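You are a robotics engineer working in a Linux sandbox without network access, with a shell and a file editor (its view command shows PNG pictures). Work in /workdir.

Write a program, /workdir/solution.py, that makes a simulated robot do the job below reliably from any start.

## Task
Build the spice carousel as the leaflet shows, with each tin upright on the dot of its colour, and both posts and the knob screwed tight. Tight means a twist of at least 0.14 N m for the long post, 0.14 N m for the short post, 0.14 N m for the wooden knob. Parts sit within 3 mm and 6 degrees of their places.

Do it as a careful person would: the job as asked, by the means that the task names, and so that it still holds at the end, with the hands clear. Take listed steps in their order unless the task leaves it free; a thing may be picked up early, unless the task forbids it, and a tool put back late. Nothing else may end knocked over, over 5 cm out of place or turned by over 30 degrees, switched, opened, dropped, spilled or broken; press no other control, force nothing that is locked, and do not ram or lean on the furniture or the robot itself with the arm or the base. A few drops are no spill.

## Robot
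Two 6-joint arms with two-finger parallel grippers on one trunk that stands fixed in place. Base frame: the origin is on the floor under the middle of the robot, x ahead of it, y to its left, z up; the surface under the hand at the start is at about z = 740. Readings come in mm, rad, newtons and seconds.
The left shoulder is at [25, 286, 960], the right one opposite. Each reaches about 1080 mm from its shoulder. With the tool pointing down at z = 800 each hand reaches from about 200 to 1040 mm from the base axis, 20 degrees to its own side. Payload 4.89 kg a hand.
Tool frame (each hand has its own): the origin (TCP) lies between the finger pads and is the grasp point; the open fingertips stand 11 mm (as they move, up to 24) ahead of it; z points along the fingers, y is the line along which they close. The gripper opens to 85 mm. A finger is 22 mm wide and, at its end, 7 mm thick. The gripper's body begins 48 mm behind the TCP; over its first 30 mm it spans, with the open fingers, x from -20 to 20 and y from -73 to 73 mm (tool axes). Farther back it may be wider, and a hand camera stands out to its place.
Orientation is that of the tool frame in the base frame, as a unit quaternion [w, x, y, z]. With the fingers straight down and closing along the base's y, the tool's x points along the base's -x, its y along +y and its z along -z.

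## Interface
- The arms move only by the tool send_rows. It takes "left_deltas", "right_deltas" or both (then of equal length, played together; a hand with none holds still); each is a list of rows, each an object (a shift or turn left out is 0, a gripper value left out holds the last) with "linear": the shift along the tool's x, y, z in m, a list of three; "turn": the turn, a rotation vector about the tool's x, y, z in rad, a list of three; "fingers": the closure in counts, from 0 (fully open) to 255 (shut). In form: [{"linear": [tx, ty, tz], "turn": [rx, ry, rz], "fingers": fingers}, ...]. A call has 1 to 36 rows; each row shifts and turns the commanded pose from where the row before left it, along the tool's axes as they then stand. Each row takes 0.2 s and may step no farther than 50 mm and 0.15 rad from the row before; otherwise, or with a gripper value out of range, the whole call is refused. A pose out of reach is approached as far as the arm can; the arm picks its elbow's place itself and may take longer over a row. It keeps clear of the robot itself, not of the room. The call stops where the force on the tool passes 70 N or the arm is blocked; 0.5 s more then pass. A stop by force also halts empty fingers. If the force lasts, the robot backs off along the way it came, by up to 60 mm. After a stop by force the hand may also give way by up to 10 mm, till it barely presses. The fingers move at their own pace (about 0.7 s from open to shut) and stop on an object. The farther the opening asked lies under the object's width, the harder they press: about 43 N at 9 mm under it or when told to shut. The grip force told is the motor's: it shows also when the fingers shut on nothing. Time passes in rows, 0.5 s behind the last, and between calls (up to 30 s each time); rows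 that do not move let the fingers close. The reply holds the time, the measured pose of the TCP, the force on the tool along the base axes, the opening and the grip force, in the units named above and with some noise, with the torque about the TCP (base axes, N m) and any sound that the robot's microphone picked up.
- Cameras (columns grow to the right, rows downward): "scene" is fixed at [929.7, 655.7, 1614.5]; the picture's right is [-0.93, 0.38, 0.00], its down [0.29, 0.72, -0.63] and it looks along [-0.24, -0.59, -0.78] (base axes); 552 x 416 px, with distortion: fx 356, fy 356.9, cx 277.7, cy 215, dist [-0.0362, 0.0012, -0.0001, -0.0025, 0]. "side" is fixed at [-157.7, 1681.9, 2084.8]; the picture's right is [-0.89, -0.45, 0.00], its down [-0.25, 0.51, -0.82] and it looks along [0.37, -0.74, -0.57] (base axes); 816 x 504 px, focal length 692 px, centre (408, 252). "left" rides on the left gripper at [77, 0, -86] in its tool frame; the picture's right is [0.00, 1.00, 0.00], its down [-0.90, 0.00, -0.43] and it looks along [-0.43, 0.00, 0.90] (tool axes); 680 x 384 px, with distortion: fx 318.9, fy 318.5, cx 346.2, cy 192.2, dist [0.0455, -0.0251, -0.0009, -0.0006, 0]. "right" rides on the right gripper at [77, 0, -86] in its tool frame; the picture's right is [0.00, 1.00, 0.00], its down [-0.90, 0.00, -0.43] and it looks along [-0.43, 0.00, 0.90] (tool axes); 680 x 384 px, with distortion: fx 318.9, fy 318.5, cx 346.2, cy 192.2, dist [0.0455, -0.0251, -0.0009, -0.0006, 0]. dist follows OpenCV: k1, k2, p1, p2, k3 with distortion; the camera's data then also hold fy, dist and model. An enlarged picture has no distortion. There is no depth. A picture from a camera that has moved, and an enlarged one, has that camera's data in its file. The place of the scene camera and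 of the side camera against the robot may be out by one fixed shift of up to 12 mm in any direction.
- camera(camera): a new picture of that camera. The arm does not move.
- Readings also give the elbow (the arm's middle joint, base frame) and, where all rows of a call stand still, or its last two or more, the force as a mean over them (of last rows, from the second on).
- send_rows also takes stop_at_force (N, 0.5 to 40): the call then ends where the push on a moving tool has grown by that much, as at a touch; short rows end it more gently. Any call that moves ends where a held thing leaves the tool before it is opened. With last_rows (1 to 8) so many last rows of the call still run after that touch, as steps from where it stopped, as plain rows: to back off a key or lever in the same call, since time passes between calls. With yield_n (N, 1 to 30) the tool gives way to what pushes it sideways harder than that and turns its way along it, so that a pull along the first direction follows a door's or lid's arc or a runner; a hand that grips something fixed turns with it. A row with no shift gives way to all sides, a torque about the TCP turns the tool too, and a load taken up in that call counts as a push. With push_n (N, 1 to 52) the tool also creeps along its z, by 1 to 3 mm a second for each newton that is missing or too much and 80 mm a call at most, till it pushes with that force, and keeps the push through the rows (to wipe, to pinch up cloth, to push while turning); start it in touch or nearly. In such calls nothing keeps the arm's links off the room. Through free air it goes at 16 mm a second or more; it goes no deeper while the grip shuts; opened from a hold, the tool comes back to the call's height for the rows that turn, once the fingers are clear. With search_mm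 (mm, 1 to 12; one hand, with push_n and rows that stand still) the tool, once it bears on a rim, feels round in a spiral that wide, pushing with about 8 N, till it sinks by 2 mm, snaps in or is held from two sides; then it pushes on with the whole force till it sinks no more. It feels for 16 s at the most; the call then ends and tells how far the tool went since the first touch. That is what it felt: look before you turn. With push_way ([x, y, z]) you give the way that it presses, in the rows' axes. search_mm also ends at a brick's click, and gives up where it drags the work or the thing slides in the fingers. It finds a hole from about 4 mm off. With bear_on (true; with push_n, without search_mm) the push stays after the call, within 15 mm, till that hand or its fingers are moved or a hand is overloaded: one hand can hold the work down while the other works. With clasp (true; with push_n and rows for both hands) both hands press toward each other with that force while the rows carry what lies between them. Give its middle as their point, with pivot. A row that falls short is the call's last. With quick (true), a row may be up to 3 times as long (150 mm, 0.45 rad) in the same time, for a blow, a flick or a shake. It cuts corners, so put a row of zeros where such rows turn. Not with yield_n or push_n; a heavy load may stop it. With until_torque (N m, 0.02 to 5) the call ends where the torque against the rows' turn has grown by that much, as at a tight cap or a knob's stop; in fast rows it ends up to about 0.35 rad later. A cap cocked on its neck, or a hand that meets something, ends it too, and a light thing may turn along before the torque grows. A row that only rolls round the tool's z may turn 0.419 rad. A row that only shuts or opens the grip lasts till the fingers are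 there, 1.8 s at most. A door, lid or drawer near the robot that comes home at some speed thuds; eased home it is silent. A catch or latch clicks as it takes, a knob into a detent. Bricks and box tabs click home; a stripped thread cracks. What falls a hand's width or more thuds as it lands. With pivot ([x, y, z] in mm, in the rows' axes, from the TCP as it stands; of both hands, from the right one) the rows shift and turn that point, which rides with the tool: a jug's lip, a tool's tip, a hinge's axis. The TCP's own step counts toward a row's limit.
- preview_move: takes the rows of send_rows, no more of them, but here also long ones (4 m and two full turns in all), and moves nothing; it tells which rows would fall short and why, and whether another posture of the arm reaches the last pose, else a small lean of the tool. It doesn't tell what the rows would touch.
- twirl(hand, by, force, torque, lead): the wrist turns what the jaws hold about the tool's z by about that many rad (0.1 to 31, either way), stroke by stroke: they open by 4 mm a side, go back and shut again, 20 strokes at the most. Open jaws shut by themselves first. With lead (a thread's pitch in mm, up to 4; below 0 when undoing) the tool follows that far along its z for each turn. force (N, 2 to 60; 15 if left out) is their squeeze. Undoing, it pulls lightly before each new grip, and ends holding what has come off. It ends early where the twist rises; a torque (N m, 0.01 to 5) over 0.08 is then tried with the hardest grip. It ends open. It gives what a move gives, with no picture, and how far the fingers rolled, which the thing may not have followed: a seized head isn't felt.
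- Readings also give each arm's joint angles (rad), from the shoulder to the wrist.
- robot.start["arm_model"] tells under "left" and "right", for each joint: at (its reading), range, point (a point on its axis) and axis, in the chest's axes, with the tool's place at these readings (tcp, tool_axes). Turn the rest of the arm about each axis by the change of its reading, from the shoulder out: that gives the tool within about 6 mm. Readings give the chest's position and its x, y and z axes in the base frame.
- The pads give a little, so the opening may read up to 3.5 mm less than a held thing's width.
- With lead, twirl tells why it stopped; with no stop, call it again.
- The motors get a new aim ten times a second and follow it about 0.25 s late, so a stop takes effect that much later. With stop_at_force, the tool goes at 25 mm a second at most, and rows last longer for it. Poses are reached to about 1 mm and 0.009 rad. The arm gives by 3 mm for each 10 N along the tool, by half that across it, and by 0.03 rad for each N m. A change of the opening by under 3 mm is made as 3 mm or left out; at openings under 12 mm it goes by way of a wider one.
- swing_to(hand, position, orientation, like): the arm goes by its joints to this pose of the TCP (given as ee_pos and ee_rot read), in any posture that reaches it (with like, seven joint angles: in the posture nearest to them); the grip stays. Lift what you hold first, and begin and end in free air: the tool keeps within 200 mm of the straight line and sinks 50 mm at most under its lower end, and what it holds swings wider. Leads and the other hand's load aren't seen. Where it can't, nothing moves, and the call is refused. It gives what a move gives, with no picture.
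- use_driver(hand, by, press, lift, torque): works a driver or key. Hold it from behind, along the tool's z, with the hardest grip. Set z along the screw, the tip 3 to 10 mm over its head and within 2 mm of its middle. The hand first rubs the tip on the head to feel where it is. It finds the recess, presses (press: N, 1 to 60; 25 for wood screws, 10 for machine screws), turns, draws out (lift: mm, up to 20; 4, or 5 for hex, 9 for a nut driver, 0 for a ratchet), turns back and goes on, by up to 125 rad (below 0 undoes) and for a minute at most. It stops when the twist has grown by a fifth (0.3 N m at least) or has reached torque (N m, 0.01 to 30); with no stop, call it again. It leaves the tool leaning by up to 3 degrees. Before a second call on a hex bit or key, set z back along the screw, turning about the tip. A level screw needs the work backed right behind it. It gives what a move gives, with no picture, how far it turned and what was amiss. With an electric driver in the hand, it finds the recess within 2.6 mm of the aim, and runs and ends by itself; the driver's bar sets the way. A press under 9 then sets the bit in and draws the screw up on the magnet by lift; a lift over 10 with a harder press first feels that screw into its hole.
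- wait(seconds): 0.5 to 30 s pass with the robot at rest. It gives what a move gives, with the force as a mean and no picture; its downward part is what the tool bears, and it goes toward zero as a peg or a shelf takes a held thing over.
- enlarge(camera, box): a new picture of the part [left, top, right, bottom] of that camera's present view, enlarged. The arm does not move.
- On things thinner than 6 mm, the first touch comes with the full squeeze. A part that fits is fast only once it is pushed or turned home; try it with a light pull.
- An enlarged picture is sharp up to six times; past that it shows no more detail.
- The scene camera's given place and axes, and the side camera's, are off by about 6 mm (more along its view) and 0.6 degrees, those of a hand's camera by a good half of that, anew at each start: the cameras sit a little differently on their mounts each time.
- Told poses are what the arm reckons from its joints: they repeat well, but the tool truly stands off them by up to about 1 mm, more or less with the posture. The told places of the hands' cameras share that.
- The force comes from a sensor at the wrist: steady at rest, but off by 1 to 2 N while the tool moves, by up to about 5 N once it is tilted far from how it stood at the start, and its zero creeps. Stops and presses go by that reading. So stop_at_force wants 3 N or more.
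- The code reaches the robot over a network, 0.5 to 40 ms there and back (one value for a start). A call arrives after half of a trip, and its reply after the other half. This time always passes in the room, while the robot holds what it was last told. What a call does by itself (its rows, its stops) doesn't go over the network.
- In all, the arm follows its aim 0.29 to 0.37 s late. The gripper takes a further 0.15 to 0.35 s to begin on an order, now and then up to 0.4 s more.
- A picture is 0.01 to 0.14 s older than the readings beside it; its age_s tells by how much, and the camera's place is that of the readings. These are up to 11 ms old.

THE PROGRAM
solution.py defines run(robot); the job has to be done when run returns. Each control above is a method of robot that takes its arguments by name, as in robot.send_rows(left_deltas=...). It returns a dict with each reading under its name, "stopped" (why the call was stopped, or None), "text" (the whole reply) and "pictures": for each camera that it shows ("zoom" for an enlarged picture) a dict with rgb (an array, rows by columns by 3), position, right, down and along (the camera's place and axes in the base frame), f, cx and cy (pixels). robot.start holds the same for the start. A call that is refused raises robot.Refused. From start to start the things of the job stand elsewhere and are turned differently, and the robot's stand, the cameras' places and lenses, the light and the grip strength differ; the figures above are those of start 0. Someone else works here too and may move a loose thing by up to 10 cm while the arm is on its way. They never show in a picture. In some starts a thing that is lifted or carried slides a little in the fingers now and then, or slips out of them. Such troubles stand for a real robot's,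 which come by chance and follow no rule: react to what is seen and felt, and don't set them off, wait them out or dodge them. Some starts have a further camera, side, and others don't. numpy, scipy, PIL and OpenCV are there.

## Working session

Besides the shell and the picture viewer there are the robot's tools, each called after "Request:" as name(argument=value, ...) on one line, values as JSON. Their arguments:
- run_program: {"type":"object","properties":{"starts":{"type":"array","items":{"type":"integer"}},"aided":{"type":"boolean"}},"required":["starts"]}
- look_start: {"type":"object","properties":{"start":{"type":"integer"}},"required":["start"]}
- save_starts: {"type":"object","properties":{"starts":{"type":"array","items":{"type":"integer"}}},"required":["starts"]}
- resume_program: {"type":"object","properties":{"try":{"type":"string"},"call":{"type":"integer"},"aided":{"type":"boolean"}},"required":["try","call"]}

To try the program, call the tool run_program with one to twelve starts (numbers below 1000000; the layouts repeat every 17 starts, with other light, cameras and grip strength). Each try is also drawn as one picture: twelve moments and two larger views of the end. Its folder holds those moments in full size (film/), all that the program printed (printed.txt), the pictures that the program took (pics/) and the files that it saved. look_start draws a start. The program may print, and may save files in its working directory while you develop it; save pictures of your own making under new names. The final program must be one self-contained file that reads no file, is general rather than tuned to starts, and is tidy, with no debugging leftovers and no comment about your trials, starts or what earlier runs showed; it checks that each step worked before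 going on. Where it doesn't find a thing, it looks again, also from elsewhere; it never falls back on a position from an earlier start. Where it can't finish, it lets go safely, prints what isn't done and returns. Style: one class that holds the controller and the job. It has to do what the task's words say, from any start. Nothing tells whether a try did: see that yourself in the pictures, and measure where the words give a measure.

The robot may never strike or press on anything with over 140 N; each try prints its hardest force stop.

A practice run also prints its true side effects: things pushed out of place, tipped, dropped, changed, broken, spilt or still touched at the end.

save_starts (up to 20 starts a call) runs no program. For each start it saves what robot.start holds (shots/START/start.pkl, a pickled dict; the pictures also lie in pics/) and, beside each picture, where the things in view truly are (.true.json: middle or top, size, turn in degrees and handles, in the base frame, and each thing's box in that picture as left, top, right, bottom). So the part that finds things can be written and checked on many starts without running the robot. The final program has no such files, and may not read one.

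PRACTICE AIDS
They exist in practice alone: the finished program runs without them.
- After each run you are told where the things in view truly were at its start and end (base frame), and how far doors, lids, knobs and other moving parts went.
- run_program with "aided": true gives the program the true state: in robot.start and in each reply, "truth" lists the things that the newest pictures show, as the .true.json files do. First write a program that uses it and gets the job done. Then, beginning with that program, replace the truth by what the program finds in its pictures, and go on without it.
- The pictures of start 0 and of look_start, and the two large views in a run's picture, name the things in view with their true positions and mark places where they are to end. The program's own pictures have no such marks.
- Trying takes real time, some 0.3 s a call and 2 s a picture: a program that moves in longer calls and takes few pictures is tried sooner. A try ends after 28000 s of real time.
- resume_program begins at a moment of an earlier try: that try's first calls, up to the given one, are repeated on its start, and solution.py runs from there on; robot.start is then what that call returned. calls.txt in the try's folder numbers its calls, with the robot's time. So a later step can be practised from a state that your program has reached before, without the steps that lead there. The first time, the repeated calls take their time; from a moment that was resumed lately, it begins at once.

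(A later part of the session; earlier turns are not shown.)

```bash
cd /workdir && cat src/p_job.py src/o_plan.py
```

```text
    # Handling

    def glide(self, hand, goal, step, **options):
        """Moves a tool in a straight line and tells why that was stopped, if it was."""
        return self.send(hand, leg(self.arms[hand], self.tool(hand), goal, step), still=2, **options)

    def rise(self, hand, by):
        """Lifts a hand straight up, unless something holds it back."""
        tool = self.tool(hand)
        return self.glide(hand, self.climb(hand, tool, tool[2, 3] + by)[-1], 5, stop_at_force=25)

    def grasps(self, hand, width):
        return abs(self.width(hand) + 1.5 - width) < 3.5

    def reach_for(self, hand, part, take):
        """Brings the open fingers down round a part, after a last look at it."""
        self.set_fingers(hand, take.opening)
        self.travel(hand, shifted(take.tool, 35 * Z))
        view = self.picture(hand, middle(part), extent(part.kind))
        self.note('hover', part=part, views=[view])
        if agreement([part], [view], self.parts, 1.5) < 0.3:
            raise Trouble(f'the {title(part.name)} has been moved', part)
        if self.glide(hand, take.tool, 3, stop_at_force=5):
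            self.failures.append(take.tool)
            raise Trouble(f'the fingers met something at the {title(part.name)}', part)
        self.settle(hand, take.tool)

    def pick(self, move):
        """Takes a part and lifts it clear."""
        part, hand, width = move.part, move.hand, move.grip.width
        self.reach_for(hand, part, move.take)
        self.set_fingers(hand, width - SQUEEZE)
        self.note('closed', hand=hand)
        part.seen_by = None
        if not self.grasps(hand, width):
            self.set_fingers(hand, move.take.opening)
            self.failures.append(move.take.tool)
            raise Trouble(f'the fingers did not close on the {title(part.name)}', part)
        held = centred(part.kind, np.linalg.inv(self.tool(hand)) @ part.pose)
        self.load = Record(part=part, hand=hand, width=width, pose=held, origin=part.pose)
        self.rise(hand, 35)
        if not self.grasps(hand, width):
            raise Trouble(f'the {title(part.name)} has slipped out of the fingers')

    def measure_load(self):
        """Measures how the part sits in the fingers."""
        load = self.load
        hand, part, tool = load.hand, load.part, self.tool(load.hand)
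        part.pose = tool @ load.pose
        if not self.grasps(hand, load.width):
            raise Trouble(f'the {title(part.name)} has slipped out of the fingers')
        view = self.picture(hand, middle(part), extent(part.kind))
        x, y, z = tool[:3, :3].T
        slid = variations(part, lattice(x, z, (14, 18), 1.5), np.outer(np.arange(-5, 6) * 0.05, y))
        tries = [Record(kind=part.kind, pose=part.pose)]
        tries += peaks(part.kind, slid, likeness(part.kind, [view], slid, 1), 8, 3, 0.995)
        leeway = (2, 0.6, 2, 0.004, 0.05, 0.004 if is_round(part.kind) else 0.05)
        for attempt in tries:
            fit([attempt], [view], (2, 1.5, 1, 0.7, 0.5), leeway, tool[:3, :3])
            attempt.score = agreement([attempt], [view], (), 0.5)
        best = max(tries, key=lambda attempt: attempt.score + 0.05 * (attempt is tries[0]))
        self.note('load', part=part, tries=[tries[0], best], views=[view], tool=tool)
        part.pose, load.pose = best.pose, np.linalg.inv(tool) @ best.pose

    def way_down(self, goal, lift):
        """How the held part is set down at a goal."""
        load = self.load
        return self.leaving(load.hand, load.part, Record(pose=np.linalg.inv(load.pose), width=load.width), goal, lift)

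    def carry_over(self, goal, lift):
        """Carries the held part over a goal; gives the tool pose that sets it there and the opening that lets it go."""
        load, way = self.load, self.way_down(goal, lift)
        if np.isinf(way.cost):
            raise Trouble(f'the {title(load.part.name)} cannot be set down as it is held')
        self.travel(load.hand, shifted(way.tool, lift * Z))
        aim = way.tool @ load.pose
        self.measure_load()
        return aim @ np.linalg.inv(load.pose), way.opening

    def let_go(self, opening, lift):
        """Opens the fingers and lifts the hand off the part."""
        load, self.load = self.load, None
        load.part.pose = self.tool(load.hand) @ load.pose
        self.set_fingers(load.hand, opening)
        self.rise(load.hand, lift)

    def set_down(self, goal):
        """Sets the held part down on the table or a board."""
        hand = self.load.hand
        tool, opening = self.carry_over(goal, 30)
        if self.glide(hand, shifted(tool, 7 * Z), 3, stop_at_force=5):
            raise Trouble(f'there is something under the {title(self.load.part.name)}')
        self.glide(hand, shifted(tool, -6 * Z), 1, stop_at_force=4)
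        self.note('down', hand=hand, tool=tool)
        self.let_go(opening, 35)

    def recheck(self, mate):
        """Makes sure that the mate has stayed. A carrier blocks its own hand's view, so the other hand looks then."""
        hand, poses, before = self.load.hand, [part.pose for part in self.built], mate.pose
        own, other = is_round(self.load.part.kind), HANDS[1 - HANDS.index(hand)]
        view = self.picture(hand) if own else self.picture(other, middle(mate), extent(mate.kind))
        score = self.measure_mate(mate, [view], *(((2, 1.5, 1, 0.7), 1) if own else ((4, 3, 2, 1.5), 2)))
        self.note('mate', part=mate, before=before, score=score, views=[view])
        if score < 0.35 or np.linalg.norm((mate.pose - before)[:2, 3]) > 6:
            raise Trouble(f'the {mate.kind} has been moved')
        for part, pose in zip(self.built, [] if own else poses):
            part.pose = pose

    def insert(self, tool, depth):
        """Lowers the held part till it bears with the tool within a depth of its goal; if it sticks, it feels round."""
        hand, name, above, force = self.load.hand, title(self.load.part.name), np.inf, 5
        for _ in range(9):
            stopped = self.glide(hand, shifted(tool, -9 * Z), 1.5, stop_at_force=force)
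            self.note('insert', hand=hand, tool=tool)
            if not stopped or not self.grasps(hand, self.load.width):
                raise Trouble(f'the {name} found nothing to rest on')
            before, above, force = above, self.tool(hand)[2, 3] - tool[2, 3], 8
            if above < depth:
                return
            if above > before - 1.5:
                here = self.tool(hand)
                self.send(hand, here[None], still=4, push_n=10, search_mm=4, push_way=(-here[2, :3]).tolist())
                self.note('search', hand=hand, tool=tool)
                tool, above, force = shifted(tool, (self.tool(hand) - tool)[:3, 3] * [1, 1, 0]), np.inf, 5
        raise Trouble(f'the {name} does not go home')

    def twirl(self, hand, kind):
        """Runs what is between the fingers down its thread."""
        left = 2 * np.pi * (SCREWED[kind] + 0.75)
        for _ in range(5):
            self.call('twirl', hand=hand, by=min(left, 30), lead=THREAD.pitch, force=15, torque=0.06)
            left -= self.now['fingers rolled']
            self.note('twirl', rolled=self.now['fingers rolled'], why=self.now['stopped'], f=self.now[hand + '_ft_force'])
            if self.now['stopped'] or left < 0.5:
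                return

    def fit_part(self, mate, height):
        """Brings the held part to its seat."""
        hand, part = self.load.hand, self.load.part
        seat, lift = seat_of(part.name, mate, height), HOLDS[part.kind].entry + 14
        tool, opening = self.carry_over(seat, lift)
        axis, base = self.load.pose[:3, 2:].T
        if part.kind in SCREWED and (abs(axis[0]) > 0.045 or abs(base[0] - base[2] * axis[0] / axis[2]) > 2):
            raise Trouble(f'the {part.name} has slid askew in the fingers')
        self.recheck(mate)
        tool = shifted(tool, (seat_of(part.name, mate, height) - seat)[:3, 3])
        self.glide(hand, shifted(tool, (lift - 8) * Z), 4)
        self.settle(hand, shifted(tool, (lift - 8) * Z))
        self.insert(tool, 2.5 + thread_length(part.kind))
        if part.kind in SCREWED:
            self.twirl(hand, part.kind)
        self.let_go(opening, lift)
        part.pose, part.mate, part.seen_by, part.sure = levelled(part), mate, hand, False

    def wrench(self, hand, count):
        """The force on a tool at rest and the torque about the vertical, as the mean of so many readings."""
        readings = [dict(self.call('wait', seconds=0.5)) for _ in range(count)]
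        return np.mean([[*now[hand + '_mean force'], now[hand + '_torque'][2]] for now in readings], 0)

    def tighten(self, part):
        """Turns a screwed part in small steps, giving way to side forces, till its twist is well over what is asked."""
        hand = part.seen_by
        takes = [(self.taking(hand, part, grip, part.pose), grip) for grip in grips(part.kind) if grip.lean == 0]
        take, grip = min(takes, key=lambda pair: pair[0].cost + pair[1].cost)
        if np.isinf(take.cost):
            raise Trouble(f'the {hand} hand cannot reach the {part.name}')
        self.reach_for(hand, part, take)
        for _ in range(3):
            zero, felt = self.wrench(hand, 5), [np.zeros(4)]
            self.set_fingers(hand, grip.width - SQUEEZE)
            tight = False
            while len(felt) < 26 and not tight:
                tool = self.tool(hand)
                turned = about(frame(np.eye(3), tool[:3, 3]), -0.03) @ tool
                self.send(hand, shifted(turned, 0.08 * felt[-1][:3])[None], still=1)
                felt.append(self.wrench(hand, 2) - zero)
                tight = felt[-1][3] + felt[-2][3] > 2 * THREAD.aim or felt[-1][3] > 1.4 * THREAD.aim
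            self.note('twists', t=np.round(felt, 2)[:, 3], force=np.linalg.norm(np.array(felt)[:, :3], axis=1).max().round(1))
            tight = tight or np.mean(felt[-6:], 0)[3] > THREAD.least
            if not tight:
                self.twirl(hand, part.kind)
            self.set_fingers(hand, take.opening)
            if tight:
                print(f'The {part.name} is tight at {np.mean(felt[-2:], 0)[3]:.2f} N m.')
                self.rise(hand, 35)
                return
            self.glide(hand, take.tool, 10)
        raise Trouble(f'the {part.name} does not come tight')

    # The job

    def check_mate(self, hand, mate):
        """Measures the foot or a carrier from close by."""
        near = self.close_views(hand, mate)
        before = mate.pose  # dev
        self.find_mate(mate, near, 9)
        score = self.measure_mate(mate, near, (3, 2, 1.5, 1, 0.7, 0.5))
        self.note('mate', part=mate, before=before, score=score, views=near)
        if score < 0.35:
            raise Trouble(f'the {mate.kind} is not where it was')
        mate.seen_by = hand
        return near

    def verify(self, part, height):
        """Makes sure that a part sits in its place."""
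        nearer = min(HANDS, key=lambda hand: np.linalg.norm(self.arms[hand].base - middle(part)))
        hand = part.seen_by = part.seen_by or nearer
        near = self.check_mate(hand, part.mate) if is_round(part.kind) else self.close_views(hand, part)
        seat = seat_of(part.name, part.mate, height)
        before = part.pose  # dev
        fit([part], near, (3, 2, 1.5, 1, 0.7, 0.5), (2, 2, 3, 0.02, 0.02, 0.05), others=self.parts)
        score, off = agreement([part], near, self.parts, 0.7), (part.pose - seat)[:3, 3]
        self.note('verify', part=part, before=before, score=score, seat=seat, views=near)
        seated = np.hypot(*off[:2]) < 6 and abs(off[2]) < 5 + thread_length(part.kind)
        if score < 0.3 or not seated or angle(part.pose[:3, 2], Z) > 0.1:
            self.built = without(self.built, part)
            raise Trouble(f'the {title(part.name)} does not sit in its place')
        part.pose, part.sure = part.pose if part.kind == 'tin' else levelled(part), True

    def bring(self, name, mate, height):
        """Brings a part to its seat, by way of free spots if need be, and returns it."""
        loose = [part for part in self.loose_parts() if part.name == name]
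        if not loose:
            raise Trouble(f'the {title(name)} is not in sight')
        part = min(loose, key=lambda part: np.linalg.norm(middle(part) - middle(mate)))
        moves = 0
        for _ in range(18):
            move = self.next_move(part, seat_of(name, mate, height), moves)
            self.note('plan', part=move.part, move=move)
            if move.direct and mate.seen_by != move.hand:
                self.check_mate(move.hand, mate)
            if move.part.seen_by != move.hand:
                self.inspect(move.hand, move.part)
                continue
            self.pick(move)
            if move.direct:
                self.fit_part(mate, height)
                return part
            self.set_down(move.goal)
            moves += move.part is part
        raise Trouble(f'the {title(name)} could not be brought to its place')

    def do_step(self, step):
        """Does what is left of one of the leaflet's steps."""
        name, mate, height = step
        part = next((part for part in self.built if part.step == step), None)
        if part is None:
            part = self.bring(name, next(part for part in self.built if part.name == mate), height)
            part.step = step
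            self.built.append(part)
        self.verify(part, height)
        if name in SCREWED:
            self.tighten(part)
        self.todo.remove(step)

    def free_hands(self):
        """Sets down what a hand still holds, and lifts the hand clear."""
        load = self.load
        if load and not self.grasps(load.hand, load.width):
            self.parts = without(self.parts, load.part)
            self.load = load = None
        if self.busy:
            self.rise(self.busy, 70)
        if load:
            self.measure_load()
            goals = [pose for _, pose in self.rests(load.part)[:12]] + [load.origin]
            goals = [goal for goal in goals if np.isfinite(self.way_down(goal, 30).cost)]
            if not goals:
                raise Trouble(f'there is no free spot for the {title(load.part.name)}')
            self.set_down(goals[self.setbacks % 2 % len(goals)])

    def persist(self):
        """Does the next step; after trouble it frees the hands, finds everything anew and tries again."""
        self.failures = []
        for attempt in range(7):
            try:
                if attempt or not self.built:
                    self.free_hands()
                    self.survey()
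                return self.do_step(self.todo[0])
            except Trouble as trouble:
                why, *lost = trouble.args
                self.note('trouble', why=why)
                print(f'Setback with the {title(self.todo[0][0])}: {why}.')
                self.setbacks += 1
                self.parts = without(self.parts, *without(lost, *self.built))
                if self.setbacks > 30:
                    break
        raise Trouble(why)

    def withdraw(self):
        """Lets go of anything that is still held, on whatever is below it if need be, and draws both hands back."""
        with suppress(Trouble):
            self.free_hands()
        with suppress(Trouble):
            if self.load:
                hand, tool = self.load.hand, self.tool(self.load.hand)
                self.glide(hand, shifted(tool, (self.level - tool[2, 3]) * Z), 5, stop_at_force=4)
                self.let_go(self.load.width + 10, 60)
        for hand in HANDS:
            with suppress(Trouble):
                self.park(hand)

    def build(self):
        """Follows the leaflet and tells how far it got."""
        try:
            while self.todo:
                self.persist()
            print('The carousel is built, and both posts and the knob are tight.')
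        except Trouble as trouble:
            print(f'Stopped: {trouble.args[0]}. Not done:', ', '.join(title(step[0]) for step in self.todo))
        finally:
            self.withdraw()

    # Planning

    def best_spin(self, hand, pose, grip, lift, gaps, rows):
        """The best tool pose and opening for a grip turned about the axis of a part that rests at this pose."""
        if abs(pose[2, 2]) < 0.999:
            side = unit(np.cross(Z, pose[:3, 2]))
            pose = frame(np.column_stack([np.cross(side, pose[:3, 2]), side, pose[:3, 2]]), pose[:3, 3])
        tools = pose @ frame(turn(np.outer(np.arange(40) * np.pi / 20, Z)), 0 * Z) @ grip.pose
        tools = tools[(tools[:, 2, 2] < -0.2) & (np.abs(tools[:, 2, 1]) < 0.35)]
        paths = shifted(tools[:, None], np.outer(np.linspace(0, lift, int(lift / 14) + 2), Z))
        arm = posture(self.arms[hand], paths)
        reached = np.all((arm.spare > 0) & (np.abs(arm.roll) < ROLL_LIMIT - 0.2), axis=1)
        tools, paths, best = tools[reached], paths[reached], Record(cost=np.inf)
        if not len(tools):
            return best
        strain = (0.15 * np.abs(arm.roll[reached, 0]) + np.clip(1 - arm.spare[reached].min(1) / 25, 0, 1)
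                  + 1.5 * angle(tools[:, :3, 2], -Z) ** 2 + 5 * np.abs(tools[:, 2, 1]) + 5 * self.mishaps(tools))
        for opening in np.unique(np.minimum(grip.width + np.array(gaps), 85)):
            balls = hand_spheres(opening, fingertip(grip.width))
            room = self.clearance(hand, paths.reshape(-1, 4, 4), balls, rows).reshape(len(tools), -1).min(1)
            room = np.clip(room, 1, 25)
            costs = np.where(room > 1.5, strain + 12 / room + 10 / room ** 2 + 12 / (opening - grip.width), np.inf)
            if costs.min() < best.cost:
                best = Record(cost=costs.min(), tool=tools[costs.argmin()], opening=opening, room=room[costs.argmin()])
        return best

    def taking(self, hand, part, grip, pose):
        """How a hand takes a part that rests at this pose."""
        rows = drums([Record(kind=part.kind, pose=pose)])
        rows = np.vstack([self.obstacles(part), rows[(rows[:, 7] > 25) | (rows[:, 7] < 7)]])
        return self.best_spin(hand, pose, grip, 35, (18, 11, 6), rows)

    def leaving(self, hand, part, grip, goal, lift):
        """How a hand sets a part down at a goal and lets go."""
        gaps = (7,) if part.kind == 'small carrier' else (14, 8)
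        return self.best_spin(hand, goal, grip, lift, gaps, self.obstacles(part))

    def rests(self, part):
        """Upright poses of a part on free level spots, well apart, each with a cost for distance and narrowness."""
        radius, spots = girth(part.kind), self.spots(20, girth(part.kind) + 60)
        around = ground_height(self.fixtures, spots[:, None] + circle(0, radius + 12, 12)[0])
        room = thing_distance(self.fixtures, self.obstacles(part), spots + 12 * Z) - radius
        free = np.all(np.abs(around - spots[:, 2:]) < 1, axis=1) & (room > 25)
        free &= np.linalg.norm((spots - middle(self.built[0]))[:, :2], axis=1) > radius + 150
        costs = np.linalg.norm((spots - middle(part))[:, :2], axis=1) / 400 + np.clip(60 - room, 0, None) / 15
        chosen = []
        for index in sorted(np.flatnonzero(free), key=costs.__getitem__):
            if all(np.linalg.norm(spots[index] - pose[:3, 3]) > 70 for _, pose in chosen):
                chosen.append((costs[index], frame(np.eye(3), spots[index])))
        return chosen[:40]

    def stopovers(self, part, seat, lift):
        """The best few free spots from which a part can go on to its seat, each with the cost of that."""
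        ways = [(grip.cost + self.leaving(hand, part, grip, seat, lift).cost, hand, grip)
                for hand, grip in product(HANDS, grips(part.kind)) if grip.lean <= HOLDS[part.kind].lean]
        ways = [min((way for way in ways if way[1] == hand), key=lambda way: way[0]) for hand in HANDS]
        ways = [way for way in ways if np.isfinite(way[0])]
        if not ways:
            raise Trouble(f'no hand can bring the {title(part.name)} to its place')
        stops = [(cost + min(onward + self.taking(hand, part, grip, pose).cost for onward, hand, grip in ways), pose)
                 for cost, pose in self.rests(part)]
        return sorted((stop for stop in stops if np.isfinite(stop[0])), key=lambda stop: stop[0])[:10]

    def plan(self, part, seat, moves):
        """The next move of a part after so many: to a seat, else upright to a free spot, else laid down there."""
        hold, best = HOLDS[part.kind], Record(cost=np.inf)
        stops = self.rests(part)[:10] if seat is None else self.stopovers(part, seat, hold.entry + 14)
        fit_to_seat = seat is not None and (part.pose[2, 2] > 0.8 or part.name not in self.unread)
        for grip, hand in product(grips(part.kind), HANDS):
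            if grip.cost + 3 > best.cost:
                break
            take = self.taking(hand, part, grip, part.pose)
            goals = [(0, seat, hold.entry + 14)] if grip.lean <= hold.lean and fit_to_seat else []
            goals += [(2.5 + 2 * moves + cost, pose, 30) for cost, pose in stops]
            for (cost, pose), aside in product(stops[:4] if grip.lean > 30 else (), (0, -0.8, 0.8)):
                laid = shifted(lying(part.kind, bearing(self.arms[hand].base - pose[:3, 3]) + aside), pose[None, :3, 3])
                goals.append((11.5 + 4 * moves + cost + abs(aside), rested(part.kind, laid, self.fixtures)[0], 30))
            for extra, goal, height in goals:
                cost = grip.cost + take.cost + extra + 0.7 * (hand != (part.seen_by or self.busy))
                if cost + 1.3 < best.cost:
                    cost += self.leaving(hand, part, grip, goal, height).cost
                    if cost < best.cost:
                        best = Record(cost=cost, part=part, hand=hand, grip=grip, take=take, goal=goal)
        return best

    def next_move(self, part, seat, moves):
        """A move of the part or, if it is hemmed in, one that takes a neighbour away."""
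        neighbours = sorted(self.loose_parts(), key=lambda other: np.linalg.norm(middle(other) - middle(part)))
        for other in neighbours:
            if np.linalg.norm(middle(other) - middle(part)) < 110 + girth(other.kind):
                move = self.plan(other, seat if other is part else None, moves)
                if np.isfinite(move.cost):
                    move.direct = move.goal is seat
                    return move
        raise Trouble(f'no hand can take the {title(part.name)} where it is')
```

```bash
cd /workdir && cat src/m_move.py src/n_see.py
```

```text
class Carousel:
    """The controller and the job."""

    def __init__(self, robot):
        self.robot, self.now = robot, dict(robot.start)
        chest = np.array(self.now['chest position'])
        self.arms = {hand: arm_geometry(self.now['arm_model'][hand], chest) for hand in HANDS}
        self.mounts = {hand: np.zeros(6) for hand in HANDS}
        self.offsets = {hand: np.eye(4) for hand in HANDS}
        self.lenses = {hand: make_view(self.now['pictures'][hand], self.tool(hand), 85, self.mounts[hand])
                       for hand in HANDS}
        self.level = 740.0
        self.fixtures, self.parts, self.built, self.failures = [], [], [], []
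        self.todo, self.unread = list(STEPS), set()
        self.tours = self.setbacks = 0
        self.load = None
        self.busy = None

    # Moving

    def call(self, control, **arguments):
        try:
            self.now.update(getattr(self.robot, control)(**arguments))
        except self.robot.Refused as refusal:
            raise Trouble(f'the robot refused a call: {refusal}') from refusal
        return self.now

    def tool(self, hand):
        """The pose of the point between the fingers."""
        w, *xyz = self.now[hand + '_ee_rot']
        return frame(Rotation.from_quat([*xyz, w]).as_matrix(), self.now[hand + '_ee_pos']) @ self.offsets[hand]

    def width(self, hand):
        return self.now[hand + '_width']

    def rows(self, hand, poses):
        """The argument that takes a tool from where it is through these poses."""
        told = np.concatenate([[self.tool(hand)], poses]) @ np.linalg.inv(self.offsets[hand])
        return {hand + '_deltas': [{'linear': (step[:3, 3] / 1000).tolist(), 'turn': rotvec(step[:3, :3]).tolist()}
                                   for step in np.linalg.inv(told[:-1]) @ told[1:]]}

    def send(self, hand, poses, still=0, **options):
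        """Plays tool poses as rows and tells why that was stopped, if it was."""
        poses = np.concatenate([poses, np.repeat(poses[-1:], still, axis=0)])
        for chunk in np.array_split(poses, (len(poses) - 1) // 36 + 1):
            if self.call('send_rows', **self.rows(hand, chunk), **options)['stopped']:
                return self.now['stopped']

    def reaches(self, hand, poses):
        """Whether the robot itself holds a way to be in reach."""
        some = poses[::-(len(poses) // 36 + 1)][::-1]
        return 'fall short' not in self.call('preview_move', **self.rows(hand, some))['text']

    def mishaps(self, tools):
        """For each tool pose: how often something went wrong near it during this step."""
        between = np.linalg.inv(np.reshape(self.failures, (-1, 1, 4, 4))) @ tools
        alike = np.trace(between[..., :3, :3], axis1=2, axis2=3) > 2.95
        return np.sum(alike & (np.linalg.norm(between[..., :3, 3], axis=2) < 70), axis=0)

    def set_fingers(self, hand, width):
        counts = int(np.clip(round(255 * (1 - width / 85)), 0, 255))
        self.call('send_rows', **{hand + '_deltas': [{'fingers': counts}, {}, {}]})

    def settle(self, hand, goal):
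        """Takes out what is left between the tool and its goal."""
        for _ in range(3):
            miss = np.linalg.inv(self.tool(hand)) @ goal
            if np.linalg.norm(miss[:3, 3]) < 0.25 and np.linalg.norm(rotvec(miss[:3, :3])) < 0.003:
                return
            self.send(hand, leg(self.arms[hand], self.tool(hand), goal, 10), still=2)

    def clearance(self, hand, tools, balls, rows, spare=0):
        """For each tool pose: the room round the arm and round spheres on the tool; -inf if out of reach."""
        pose = posture(self.arms[hand], tools)
        room = np.full(len(tools), -np.inf)
        for chunk in np.array_split(np.flatnonzero(pose.spare > spare), len(tools) // 16 + 1):
            if len(chunk):
                points, links = apply(tools[chunk], balls[:, :3]), pose.links[chunk]
                near = np.minimum(thing_distance(self.fixtures, rows, points),
                                  ground_distance(self.fixtures, self.level, points) * 3) - balls[:, 3]
                far = np.minimum(thing_distance(self.fixtures, rows, links), links[..., 2] - self.level - BOARD_HEIGHT)
                room[chunk] = np.minimum(near.min(1), np.where(far < 80, far - 66, 80).min(1))
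        return room

    def body(self, hand):
        """Spheres round the hand and what it holds."""
        balls = hand_spheres(self.width(hand), fingertip(self.width(hand)))
        if self.load:
            held = spheres(self.load.part)
            balls = np.vstack([balls, np.column_stack([apply(self.load.pose, held[:, :3]), held[:, 3]])])
        return balls

    def obstacles(self, *skipped):
        return drums(without(self.parts, *skipped, self.load and self.load.part))

    def loose_parts(self):
        return without(self.parts, *self.built)

    def climb(self, hand, pose, height):
        """The corners of the way from a pose up to a height: straight up as far as the arm reaches, then inward."""
        arm = self.arms[hand]
        column = shifted(pose, np.outer(np.linspace(max(height - pose[2, 3], 0), 0, 30), Z))
        row = shifted(column[0], np.outer(np.arange(0, 300, 5), unit((arm.base - pose[:3, 3]) * [1, 1, 0])))
        in_reach = [np.append(posture(arm, poses[:-1]).reach > 0, True) for poses in (column, row)]
        return [pose, column[in_reach[0].argmax()], row[in_reach[1].argmax()]]

    def route(self, hand, goal):
        """The lowest clear way to a pose: up, across and down; a narrow one only if there is no wide one."""
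        arm, start, balls, rows = self.arms[hand], self.tool(hand), self.body(hand), self.obstacles()
        pace, spare = 28 if self.load else 40, min(posture(arm, start).spare, 0) - 5
        first, last = np.minimum(self.clearance(hand, np.array([start, goal]), balls, rows, spare) - 1, 8)
        far = np.linalg.norm((goal - start)[:2, 3]) > 70
        for caution, height in product((1, 0.5), np.arange(min(start[2, 3], goal[2, 3]), self.level + 520, 25)):
            corners = self.climb(hand, start, height) + self.climb(hand, goal, height)[::-1]
            legs = {i: leg(arm, corners[i], corners[i + 1], pace if i == 2 else 20) for i in (2, 0, 1, 3, 4)
                    if i == 2 or not np.allclose(corners[i], corners[i + 1])}
            if far and apply(legs[2], balls[:, :3])[..., 2].min() < self.level + 95:
                continue
            needs = np.array([first, first, 20 if far else min(first, last), last, last])
            needs = np.minimum(needs, caution * needs)
            if all(self.clearance(hand, legs[i], balls, rows, spare).min() > needs[i] for i in legs):
                way = np.concatenate([legs[i] for i in sorted(legs)])
                if self.reaches(hand, way):
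                    return way
        self.failures.append(goal)
        raise Trouble(f'the {hand} hand has no clear way')

    def travel(self, hand, goal):
        """Brings a hand to a pose, after the other one has made room."""
        if self.busy not in (None, hand):
            self.park(self.busy)
        self.busy = hand
        stopped = self.send(hand, self.route(hand, goal), still=2)
        if stopped or np.linalg.norm((self.tool(hand) - goal)[:3] * [100, 100, 100, 1]) > 8:
            self.failures.append(goal)
            raise Trouble(f'the {hand} hand did not arrive: {stopped}')

    def open_at(self, hand, pose):
        """Brings a hand to a pose in free air and opens it, so that its camera sees past the fingers."""
        self.travel(hand, pose)
        if self.width(hand) < 80 and not self.load:
            self.set_fingers(hand, 85)

    def roomy(self, hand, poses, room):
        """Which tool poses leave so much room round the hand, as it is and open."""
        balls = np.vstack([self.body(hand), hand_spheres(85, fingertip(85))])
        return (self.clearance(hand, poses, balls, self.obstacles()) > room) & (self.mishaps(poses) == 0)

    def park(self, hand):
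        """Draws a hand back to its own side, from where its camera watches the carousel."""
        base = self.arms[hand].base
        pose = frame(DOWN, [base[0] + 340, base[1] * 1.3, self.level + 420])
        if self.built:
            foot = middle(self.built[0])
            ray = foot - pose[:3, 3] - 70 * Z
            pose = self.eye_pose(hand, foot, bearing(ray), angle(ray, -Z), np.linalg.norm(ray))
        self.open_at(hand, pose)
        self.busy = None

    # Looking

    def picture(self, hand, target=None, radius=None):
        """A view from the hand's camera: the whole picture, or enlarged to a ball round a target."""
        lens, tool = self.lenses[hand], self.tool(hand)
        box = [0, 0, *lens.size]
        if target is not None:
            pixel, depth = project(lens, apply(lens.tool @ np.linalg.inv(tool), target))
            half = np.minimum(max(lens.f * radius / depth, lens.size[1] / 10) * lens.size / lens.size[1], lens.size / 2)
            pixel = np.clip(pixel, half, lens.size - half)
            box = [*np.ceil(pixel - half), *np.floor(pixel + half)]
        picture = self.call('enlarge', camera=hand, box=[int(side) for side in box])['pictures']['zoom']
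        view = make_view(picture, tool, self.width(hand), self.mounts[hand])
        view.white = lens.white = view.white if target is None else lens.white
        return view

    def eye_pose(self, hand, target, azimuth, zenith, distance):
        """The tool pose from which the camera looks at a target, toward an azimuth and so far off the vertical."""
        lens = np.linalg.inv(self.lenses[hand].tool) @ self.lenses[hand].told
        rot = turn(azimuth * Z) @ turn((angle(lens[:3, 2], Z) - zenith) * Y) @ DOWN
        return frame(rot, target - rot @ (lens[:3, 3] + distance * lens[:3, 2]))

    def look(self, hand, target, azimuth, zenith, distance):
        """A list with the view of a target, as near to the one asked (angles in degrees) as the arm can take it."""
        asked = np.radians(azimuth), np.radians(zenith), distance
        easiest = bearing(target - self.arms[hand].base), np.radians(zenith + 28), 1.2 * distance
        poses = np.array([self.eye_pose(hand, target, *way) for way in np.linspace(asked, easiest, 11)])
        clear = self.roomy(hand, poses, 35)
        if not clear.any():
            return []
        self.open_at(hand, poses[np.argmax(clear)])
        return [self.picture(hand)]

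    def find_fixtures(self):
        """Finds the boards from high above, then the leaflet behind them."""
        views = []
        for reach in (660, 800):
            for hand in HANDS:
                target = np.array([reach, self.arms[hand].base[1] * 0.7, self.level])
                views += self.look(hand, target, 0, reach / 8 - 68, 550)
            boards = find_boards(views, (200, 1250, -850, 850), self.level)
            if len(boards) == 2:
                break
        else:
            raise Trouble('the two boards are not in sight')
        for board in boards:
            search(board, views, variations(board, lattice(X, Y, (24, 24), 4), yaws((-2, 0, 2))), 3)
        fit(boards, views, (6, 4, 3), FLAT)
        between = np.mean([apply(board.pose, SHAPES[board.kind].size[0] / 2 * X) for board in boards], 0)
        leaflet = Record(kind='leaflet', pose=frame(boards[0].pose[:3, :3], between))
        views = sum((self.look(hand, between + 120 * Z + side * 100 * Y, -side * 25, 48, 500)
                     for hand, side in (('left', 1), ('right', -1))), [])
        search(leaflet, views, variations(leaflet, lattice(X, Y, (100, 130), 5), yaws(range(-4, 5, 2))), 4)
        fit([leaflet], views, (8, 5, 3), FLAT)
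        self.fixtures = boards + [leaflet]

    def tour(self):
        """Views of the table all round both boards; each tour takes them from other sides."""
        views, aside = [], (0, 35, -35)[self.tours % 3]
        self.tours += 1
        for hand, board in zip(HANDS, sorted(self.fixtures[:2], key=lambda board: board.pose[1, 3])):
            inward = -np.sign(self.arms[hand].base[1])
            for x, y, azimuth, zenith, distance in TOUR:
                target = apply(board.pose, (x, inward * y, 0))
                views += self.look(hand, target, inward * azimuth + aside, zenith, distance)
        return views

    def find_table(self, views):
        """Calibrates the cameras on the boards, sets the leaflet right and finds the four edges of the table."""
        boards, leaflet = self.fixtures[:2], self.fixtures[2]
        self.calibrate(views, boards, (9, 6, 4, 3, 2, 2), FLAT)
        search(leaflet, views, variations(leaflet, lattice(X, Y, (14, 14), 2), yaws(range(-4, 5))), 1.5)
        fit([leaflet], views, (2, 1.5), (4, 4, 0.1, 1e-4, 1e-4, 0.02))
        centre, edges = np.mean([board.pose[:3, 3] for board in boards], 0), []
        for quarter, near in enumerate((240, 480, 220, 480)):
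            edge = Record(kind='table edge', pose=frame(boards[0].pose[:3, :3] @ turn(quarter * np.pi / 2 * Z), centre))
            shifts = np.outer(np.arange(near, near + 320, 2), edge.pose[:3, 0])
            search(edge, views, variations(edge, shifts, yaws(range(-3, 4))), 2, self.fixtures)
            edges.append(edge)
        self.fixtures += edges

    def spots(self, step, margin):
        """A grid of points on the table and the boards, so far from the table's edges and the leaflet."""
        spots = np.mean([board.pose[:3, 3] for board in self.fixtures[:2]], 0) + lattice(X, Y, (550, 800), step)
        spots[:, 2] = ground_height(self.fixtures, spots)
        inside = np.min([(edge.pose[:3, 3] - spots) @ edge.pose[:3, 0] for edge in self.fixtures[3:]], 0)
        return spots[(inside > margin) & (thing_distance(self.fixtures[2:], drums([]), spots) > min(margin, 75))]

    def calibrate(self, views, things, spans, leeway):
        """Corrects each hand camera's mount so that its views agree about these things."""
        for hand in HANDS:
            own = [view for view in views if view.mount is self.mounts[hand]]
            fit(things, own, spans, leeway, others=things, mount=self.mounts[hand])

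    def find_fingers(self, views):
        """Measures where each hand's fingers are against its told tool point."""
        for hand in HANDS:
            shifts = []
            for view in views:
                if view.mount is self.mounts[hand]:
                    fingers = Record(kind='fingers', pose=view.tool)
                    unmasked = Record(**{**vars(view), 'tool': np.eye(4)})
                    fit([fingers], [unmasked], (4, 3, 2, 1.5, 1, 0.7), (4, 4, 4, 1e-4, 1e-4, 1e-4))
                    shifts.append(apply(np.linalg.inv(view.tool), fingers.pose[:3, 3]))
            self.offsets[hand] = shifted(self.offsets[hand], np.clip(np.median(shifts, 0), -2.5, 2.5))

    def detect(self, kind, count, views, known):
        """The best few parts of a kind that the views show beside the known ones."""
        found = guesses(kind, views, self.spots(6, 3), known, self.fixtures, count + 4)
        found = [part for part in found if part.score > 0.7 * found[min(count, len(found)) - 1].score]
        for part in found:
            home_in(part, views, known, self.fixtures, (2.5, 2, 1.5, 1.2))
            part.score += likeness(kind, views, part.pose[None], 1.5, known + self.fixtures)[0]
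        kept = []
        for part in sorted(found, key=lambda part: -part.score):
            if all(overlap(part, other) < 4 for other in known + kept):
                kept.append(part)
        return [part for part in kept[:count] if part.score > (0.55 if kind == 'tin' else 0.35)]

    def survey(self):
        """Looks over the whole table for the carousel as far as it is built, and for each part that has gone."""
        if not self.fixtures:
            self.find_fixtures()
        views, first = self.tour(), len(self.fixtures) == 3
        if first:
            self.find_table(views)
        if self.built:
            self.find_built(views)
        known = self.built + [part for part in self.loose_parts() if self.has_stayed(part, views)]
        for kind, count in STOCK.items():
            missing = count - sum(part.kind == kind for part in known)
            found = self.detect(kind, missing, views, known) if missing else []
            if first and kind == 'tin':
                self.calibrate(views, known + found, (2, 1.5, 1.2, 1), (2, 2, 1, 0.02, 0.02, 0.05))
                fit(self.fixtures[:2], views, (5, 3, 2), FLAT, others=known + found)
                self.find_fingers(views)
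            for part, name in zip(found, tin_names(found, views, known) if kind == 'tin' else [kind] * count):
                part.name, part.seen_by = name, None
                if not is_round(kind):
                    match_dots(part, [], views)
            self.note('found', kind=kind, found=found)
            known += found
        if self.built:
            for colour in TINTS:
                if all(part.name != colour for part in known):
                    known += fallen_tin(colour, views, known, self.built[0])
                    self.note('found', found=[part for part in known if part.name == colour])
            self.unread |= {part.name for part in without(known, *self.parts) if part.kind == 'tin'}
        self.parts = known
        for part in self.loose_parts():
            if abs(part.pose[2, 2]) > 0.998:
                part.pose = levelled(part)
            if part.kind == 'foot' and not self.built:
                part.mate, part.step, part.sure = None, None, True
                self.built.append(part)
        if not self.built:
            raise Trouble('the foot is not in sight')
        self.park(HANDS[0])

    def find_built(self, views):
        """Finds the carousel as far as it is built; a tin that has been knocked off its dot is to be fitted again."""
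        mates = [part for part in self.built if not is_round(part.kind)] or self.built[:1]
        for mate in mates:
            self.find_mate(mate, views, 130 if mate is mates[0] else 0)
            self.measure_mate(mate, views, (3, 2, 1.2))
        for part in self.built:
            part.seen_by = None
        top = self.group(mates[-1])
        self.note('seated', scores=[round(agreement([tin], views, self.parts, 1.2), 2) for tin in top])
        if agreement(top, views, self.parts, 1.2) > 0.35:
            for tin in reversed(top[1:]):
                if agreement([tin], views, self.parts, 1.2) < 0.3:
                    self.built = without(self.built, tin)
                    self.todo.insert(0, tin.step)

    def has_stayed(self, part, views):
        """Whether the views show a loose part where it was."""
        others, part.seen_by = without(self.parts, part), None
        fit([part], views, (2.5, 2, 1.5, 1.2), (2, 2, 1, 0.03, 0.03, 0.03), others=others)
        if part.kind == 'tin' and colour_gap(tin_shade(part, views, others), part.name) > 0.4:
            return False
        return agreement([part], views, others, 1.2) > 0.35

    def viewpoints(self, hand, part):
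        """Two tool poses from which the camera sees much of a part, and from well apart."""
        distance = 150 + girth(part.kind) + length(part.kind) / 3
        ways = product(np.arange(12) * np.pi / 6, np.radians((26, 42, 55)), (distance, distance + 70))
        poses = np.array([self.eye_pose(hand, middle(part), *way) for way in ways])
        poses = poses[self.roomy(hand, poses, 22)]
        if len(poses) < 2:
            raise Trouble(f'the {hand} hand cannot look at the {part.kind}')
        lens = np.linalg.inv(self.lenses[hand].tool) @ self.lenses[hand].told
        eyes, worth = apply(poses, lens[:3, 3]), []
        for pose, eye in zip(poses, eyes):
            probes = outline(part, eye)[2]
            probes = probes[~drums_hide(drums([part]), probes, eye)]
            hidden = drums_hide(self.obstacles(part), probes, eye).mean()
            worth.append(-hidden - np.linalg.norm(eye - middle(part)) / 700 - 0.3 * angle(pose[:3, 2], -Z))
        rolls = posture(self.arms[hand], np.concatenate([poses, [self.tool(hand)]])).roll
        rays = eyes - middle(part)
        pairs = (np.add.outer(worth, worth) + 1.5 * np.minimum(angle(rays[:, None], rays), 0.75)
                 - 0.04 * (np.abs(np.subtract.outer(rolls[:-1], rolls[:-1])) + np.abs(rolls[:-1] - rolls[-1])[:, None]))
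        return poses[list(np.unravel_index(pairs.argmax(), pairs.shape))]

    def close_views(self, hand, part, whole=False):
        """Enlarged views of a part from two sides, each after a whole view if that is asked."""
        views = []
        for pose in self.viewpoints(hand, part):
            self.open_at(hand, pose)
            views += [self.picture(hand)] if whole else []
            views.append(self.picture(hand, middle(part), extent(part.kind)))
        return views

    def inspect(self, hand, part):
        """Measures a loose part from close by, and makes sure that its neighbours are where they were."""
        views = self.close_views(hand, part, whole=True)
        whole, near = views[::2], views[1::2]
        others = without(self.parts, part)
        spans = (2, 1.5, 1, 0.7, 0.5)
        spots = self.spots(5, 3)
        spots = spots[np.linalg.norm((spots - middle(part))[:, :2], axis=1) < 25]
        tries = [Record(kind=part.kind, pose=part.pose)]
        fit(tries, near, (3, *spans), (3, 3, 2, 0.05, 0.05, 0.05), others=others)
        tries[0].score = agreement(tries, near, others, spans[-1])
        if part.kind in ROLLING and (part.pose[2, 2] < 0.8 or tries[0].score < 0.4):
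            for guess in guesses(part.kind, near, spots, others, self.fixtures, 2):
                home_in(guess, near, others, self.fixtures, spans)
                tries.append(guess)
        best = max(tries, key=lambda attempt: attempt.score)
        self.note('inspect', part=part, best=best, near=near, whole=whole, others=others)
        if best.score < 0.33 or part.kind == 'tin' and colour_gap(tin_shade(best, near, others), part.name) > 0.5:
            raise Trouble(f'the {title(part.name)} is not where it was seen', part)
        flipped = part.kind == 'tin' and best.pose[:3, 2] @ part.pose[:3, 2] < 0
        part.pose, part.seen_by = (reversed_part(best) if flipped else best).pose, hand
        if part.kind == 'tin' and (part.pose[2, 2] < 0.8 or part.name in self.unread):
            self.find_lid(hand, part, near, others)
        if abs(part.pose[2, 2]) > 0.999:
            part.pose = levelled(part)
        for other in without(others, *self.built):
            if other.kind not in SCREWED and np.linalg.norm(middle(other) - middle(part)) < 160:
                if sum(len(edges_of(other, view, self.parts).points) for view in whole) > 80:
                    if agreement([other], whole, self.parts, 2.5) < 0.25:
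                        raise Trouble(f'the {title(other.name)} has been moved', other)

    def find_lid(self, hand, tin, views, others):
        """Tells a tin's top by its label; if that is hidden while it lies, it is sought all round once it stands."""
        side, ahead = label_side(tin, views, others), bearing(middle(tin) - self.arms[hand].base)
        for aside in np.radians((90, -90, 0, 180, 45, -45)) if abs(tin.pose[2, 2]) > 0.8 else ():
            poses = np.array([self.eye_pose(hand, middle(tin), ahead + aside, 1.0, far) for far in (210, 280)])
            poses = poses[self.roomy(hand, poses, 22)]
            if len(poses) and not side:
                self.open_at(hand, poses[0])
                views, copy = [self.picture(hand, middle(tin), extent('tin'))], Record(kind='tin', pose=tin.pose)
                fit([copy], views, (2, 1.5, 1, 0.7), (1.5, 1.5, 1.5, 0.005, 0.005, 0.005), others=others)
                side = label_side(copy, views, others)
                self.note('label', part=copy, views=views, side=side)
        self.note('lid', name=tin.name, side=side)
        self.unread = self.unread - {tin.name} if side else self.unread | {tin.name}
        if side < 0:
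            tin.pose = reversed_part(tin).pose

    def group(self, mate):
        """A carrier or the foot, and the tins that have been measured on it."""
        return [mate] + [part for part in self.built if part.mate is mate and part.sure and part.kind == 'tin']

    def find_mate(self, mate, views, reach):
        """Finds roughly how far the foot or a carrier has been shifted, within a reach, and how far it has turned."""
        count, loose = len(pockets(mate.kind)), self.loose_parts() if reach < 20 else []
        tins = [part for part in self.built if part.mate is mate and part.kind == 'tin']
        turns = np.arange(-np.pi / count, np.pi / count, 0.06 if reach > 20 else 0.03) if count else [0]
        shifts = lattice(X, Y, (reach, reach), 5 if reach > 20 else 3)
        moves = variations(mate, shifts, np.outer(turns, Z)) @ np.linalg.inv(mate.pose)
        scores = sum(likeness(part.kind, views, moves @ part.pose, 2.5, loose) * (3 if part is mate else 1)
                     for part in [mate, *tins])
        before = mate.pose
        carry([mate, *tins], moves[np.argmax(scores)])
        carry(without(self.built, mate, *tins), frame(np.eye(3), (mate.pose - before)[:3, 3]))
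        if count:
            match_dots(mate, tins, views)

    def measure_mate(self, mate, views, spans, leeway=3):
        """Measures the foot or a carrier, moves all that is built along with it, and tells how well the views agree."""
        group, before = self.group(mate), mate.pose
        tilt = leeway / 250 if any(part.mate is mate and part.kind == 'tin' for part in self.built) else 1e-4
        fit(group, views, spans, (leeway, leeway, leeway / 2, tilt, tilt, leeway / 60), others=self.parts, joined=True)
        carry(without(self.built, *group), frame(np.eye(3), (mate.pose - before)[:3, 3]))
        return agreement(group, views, self.parts, spans[-1])
```

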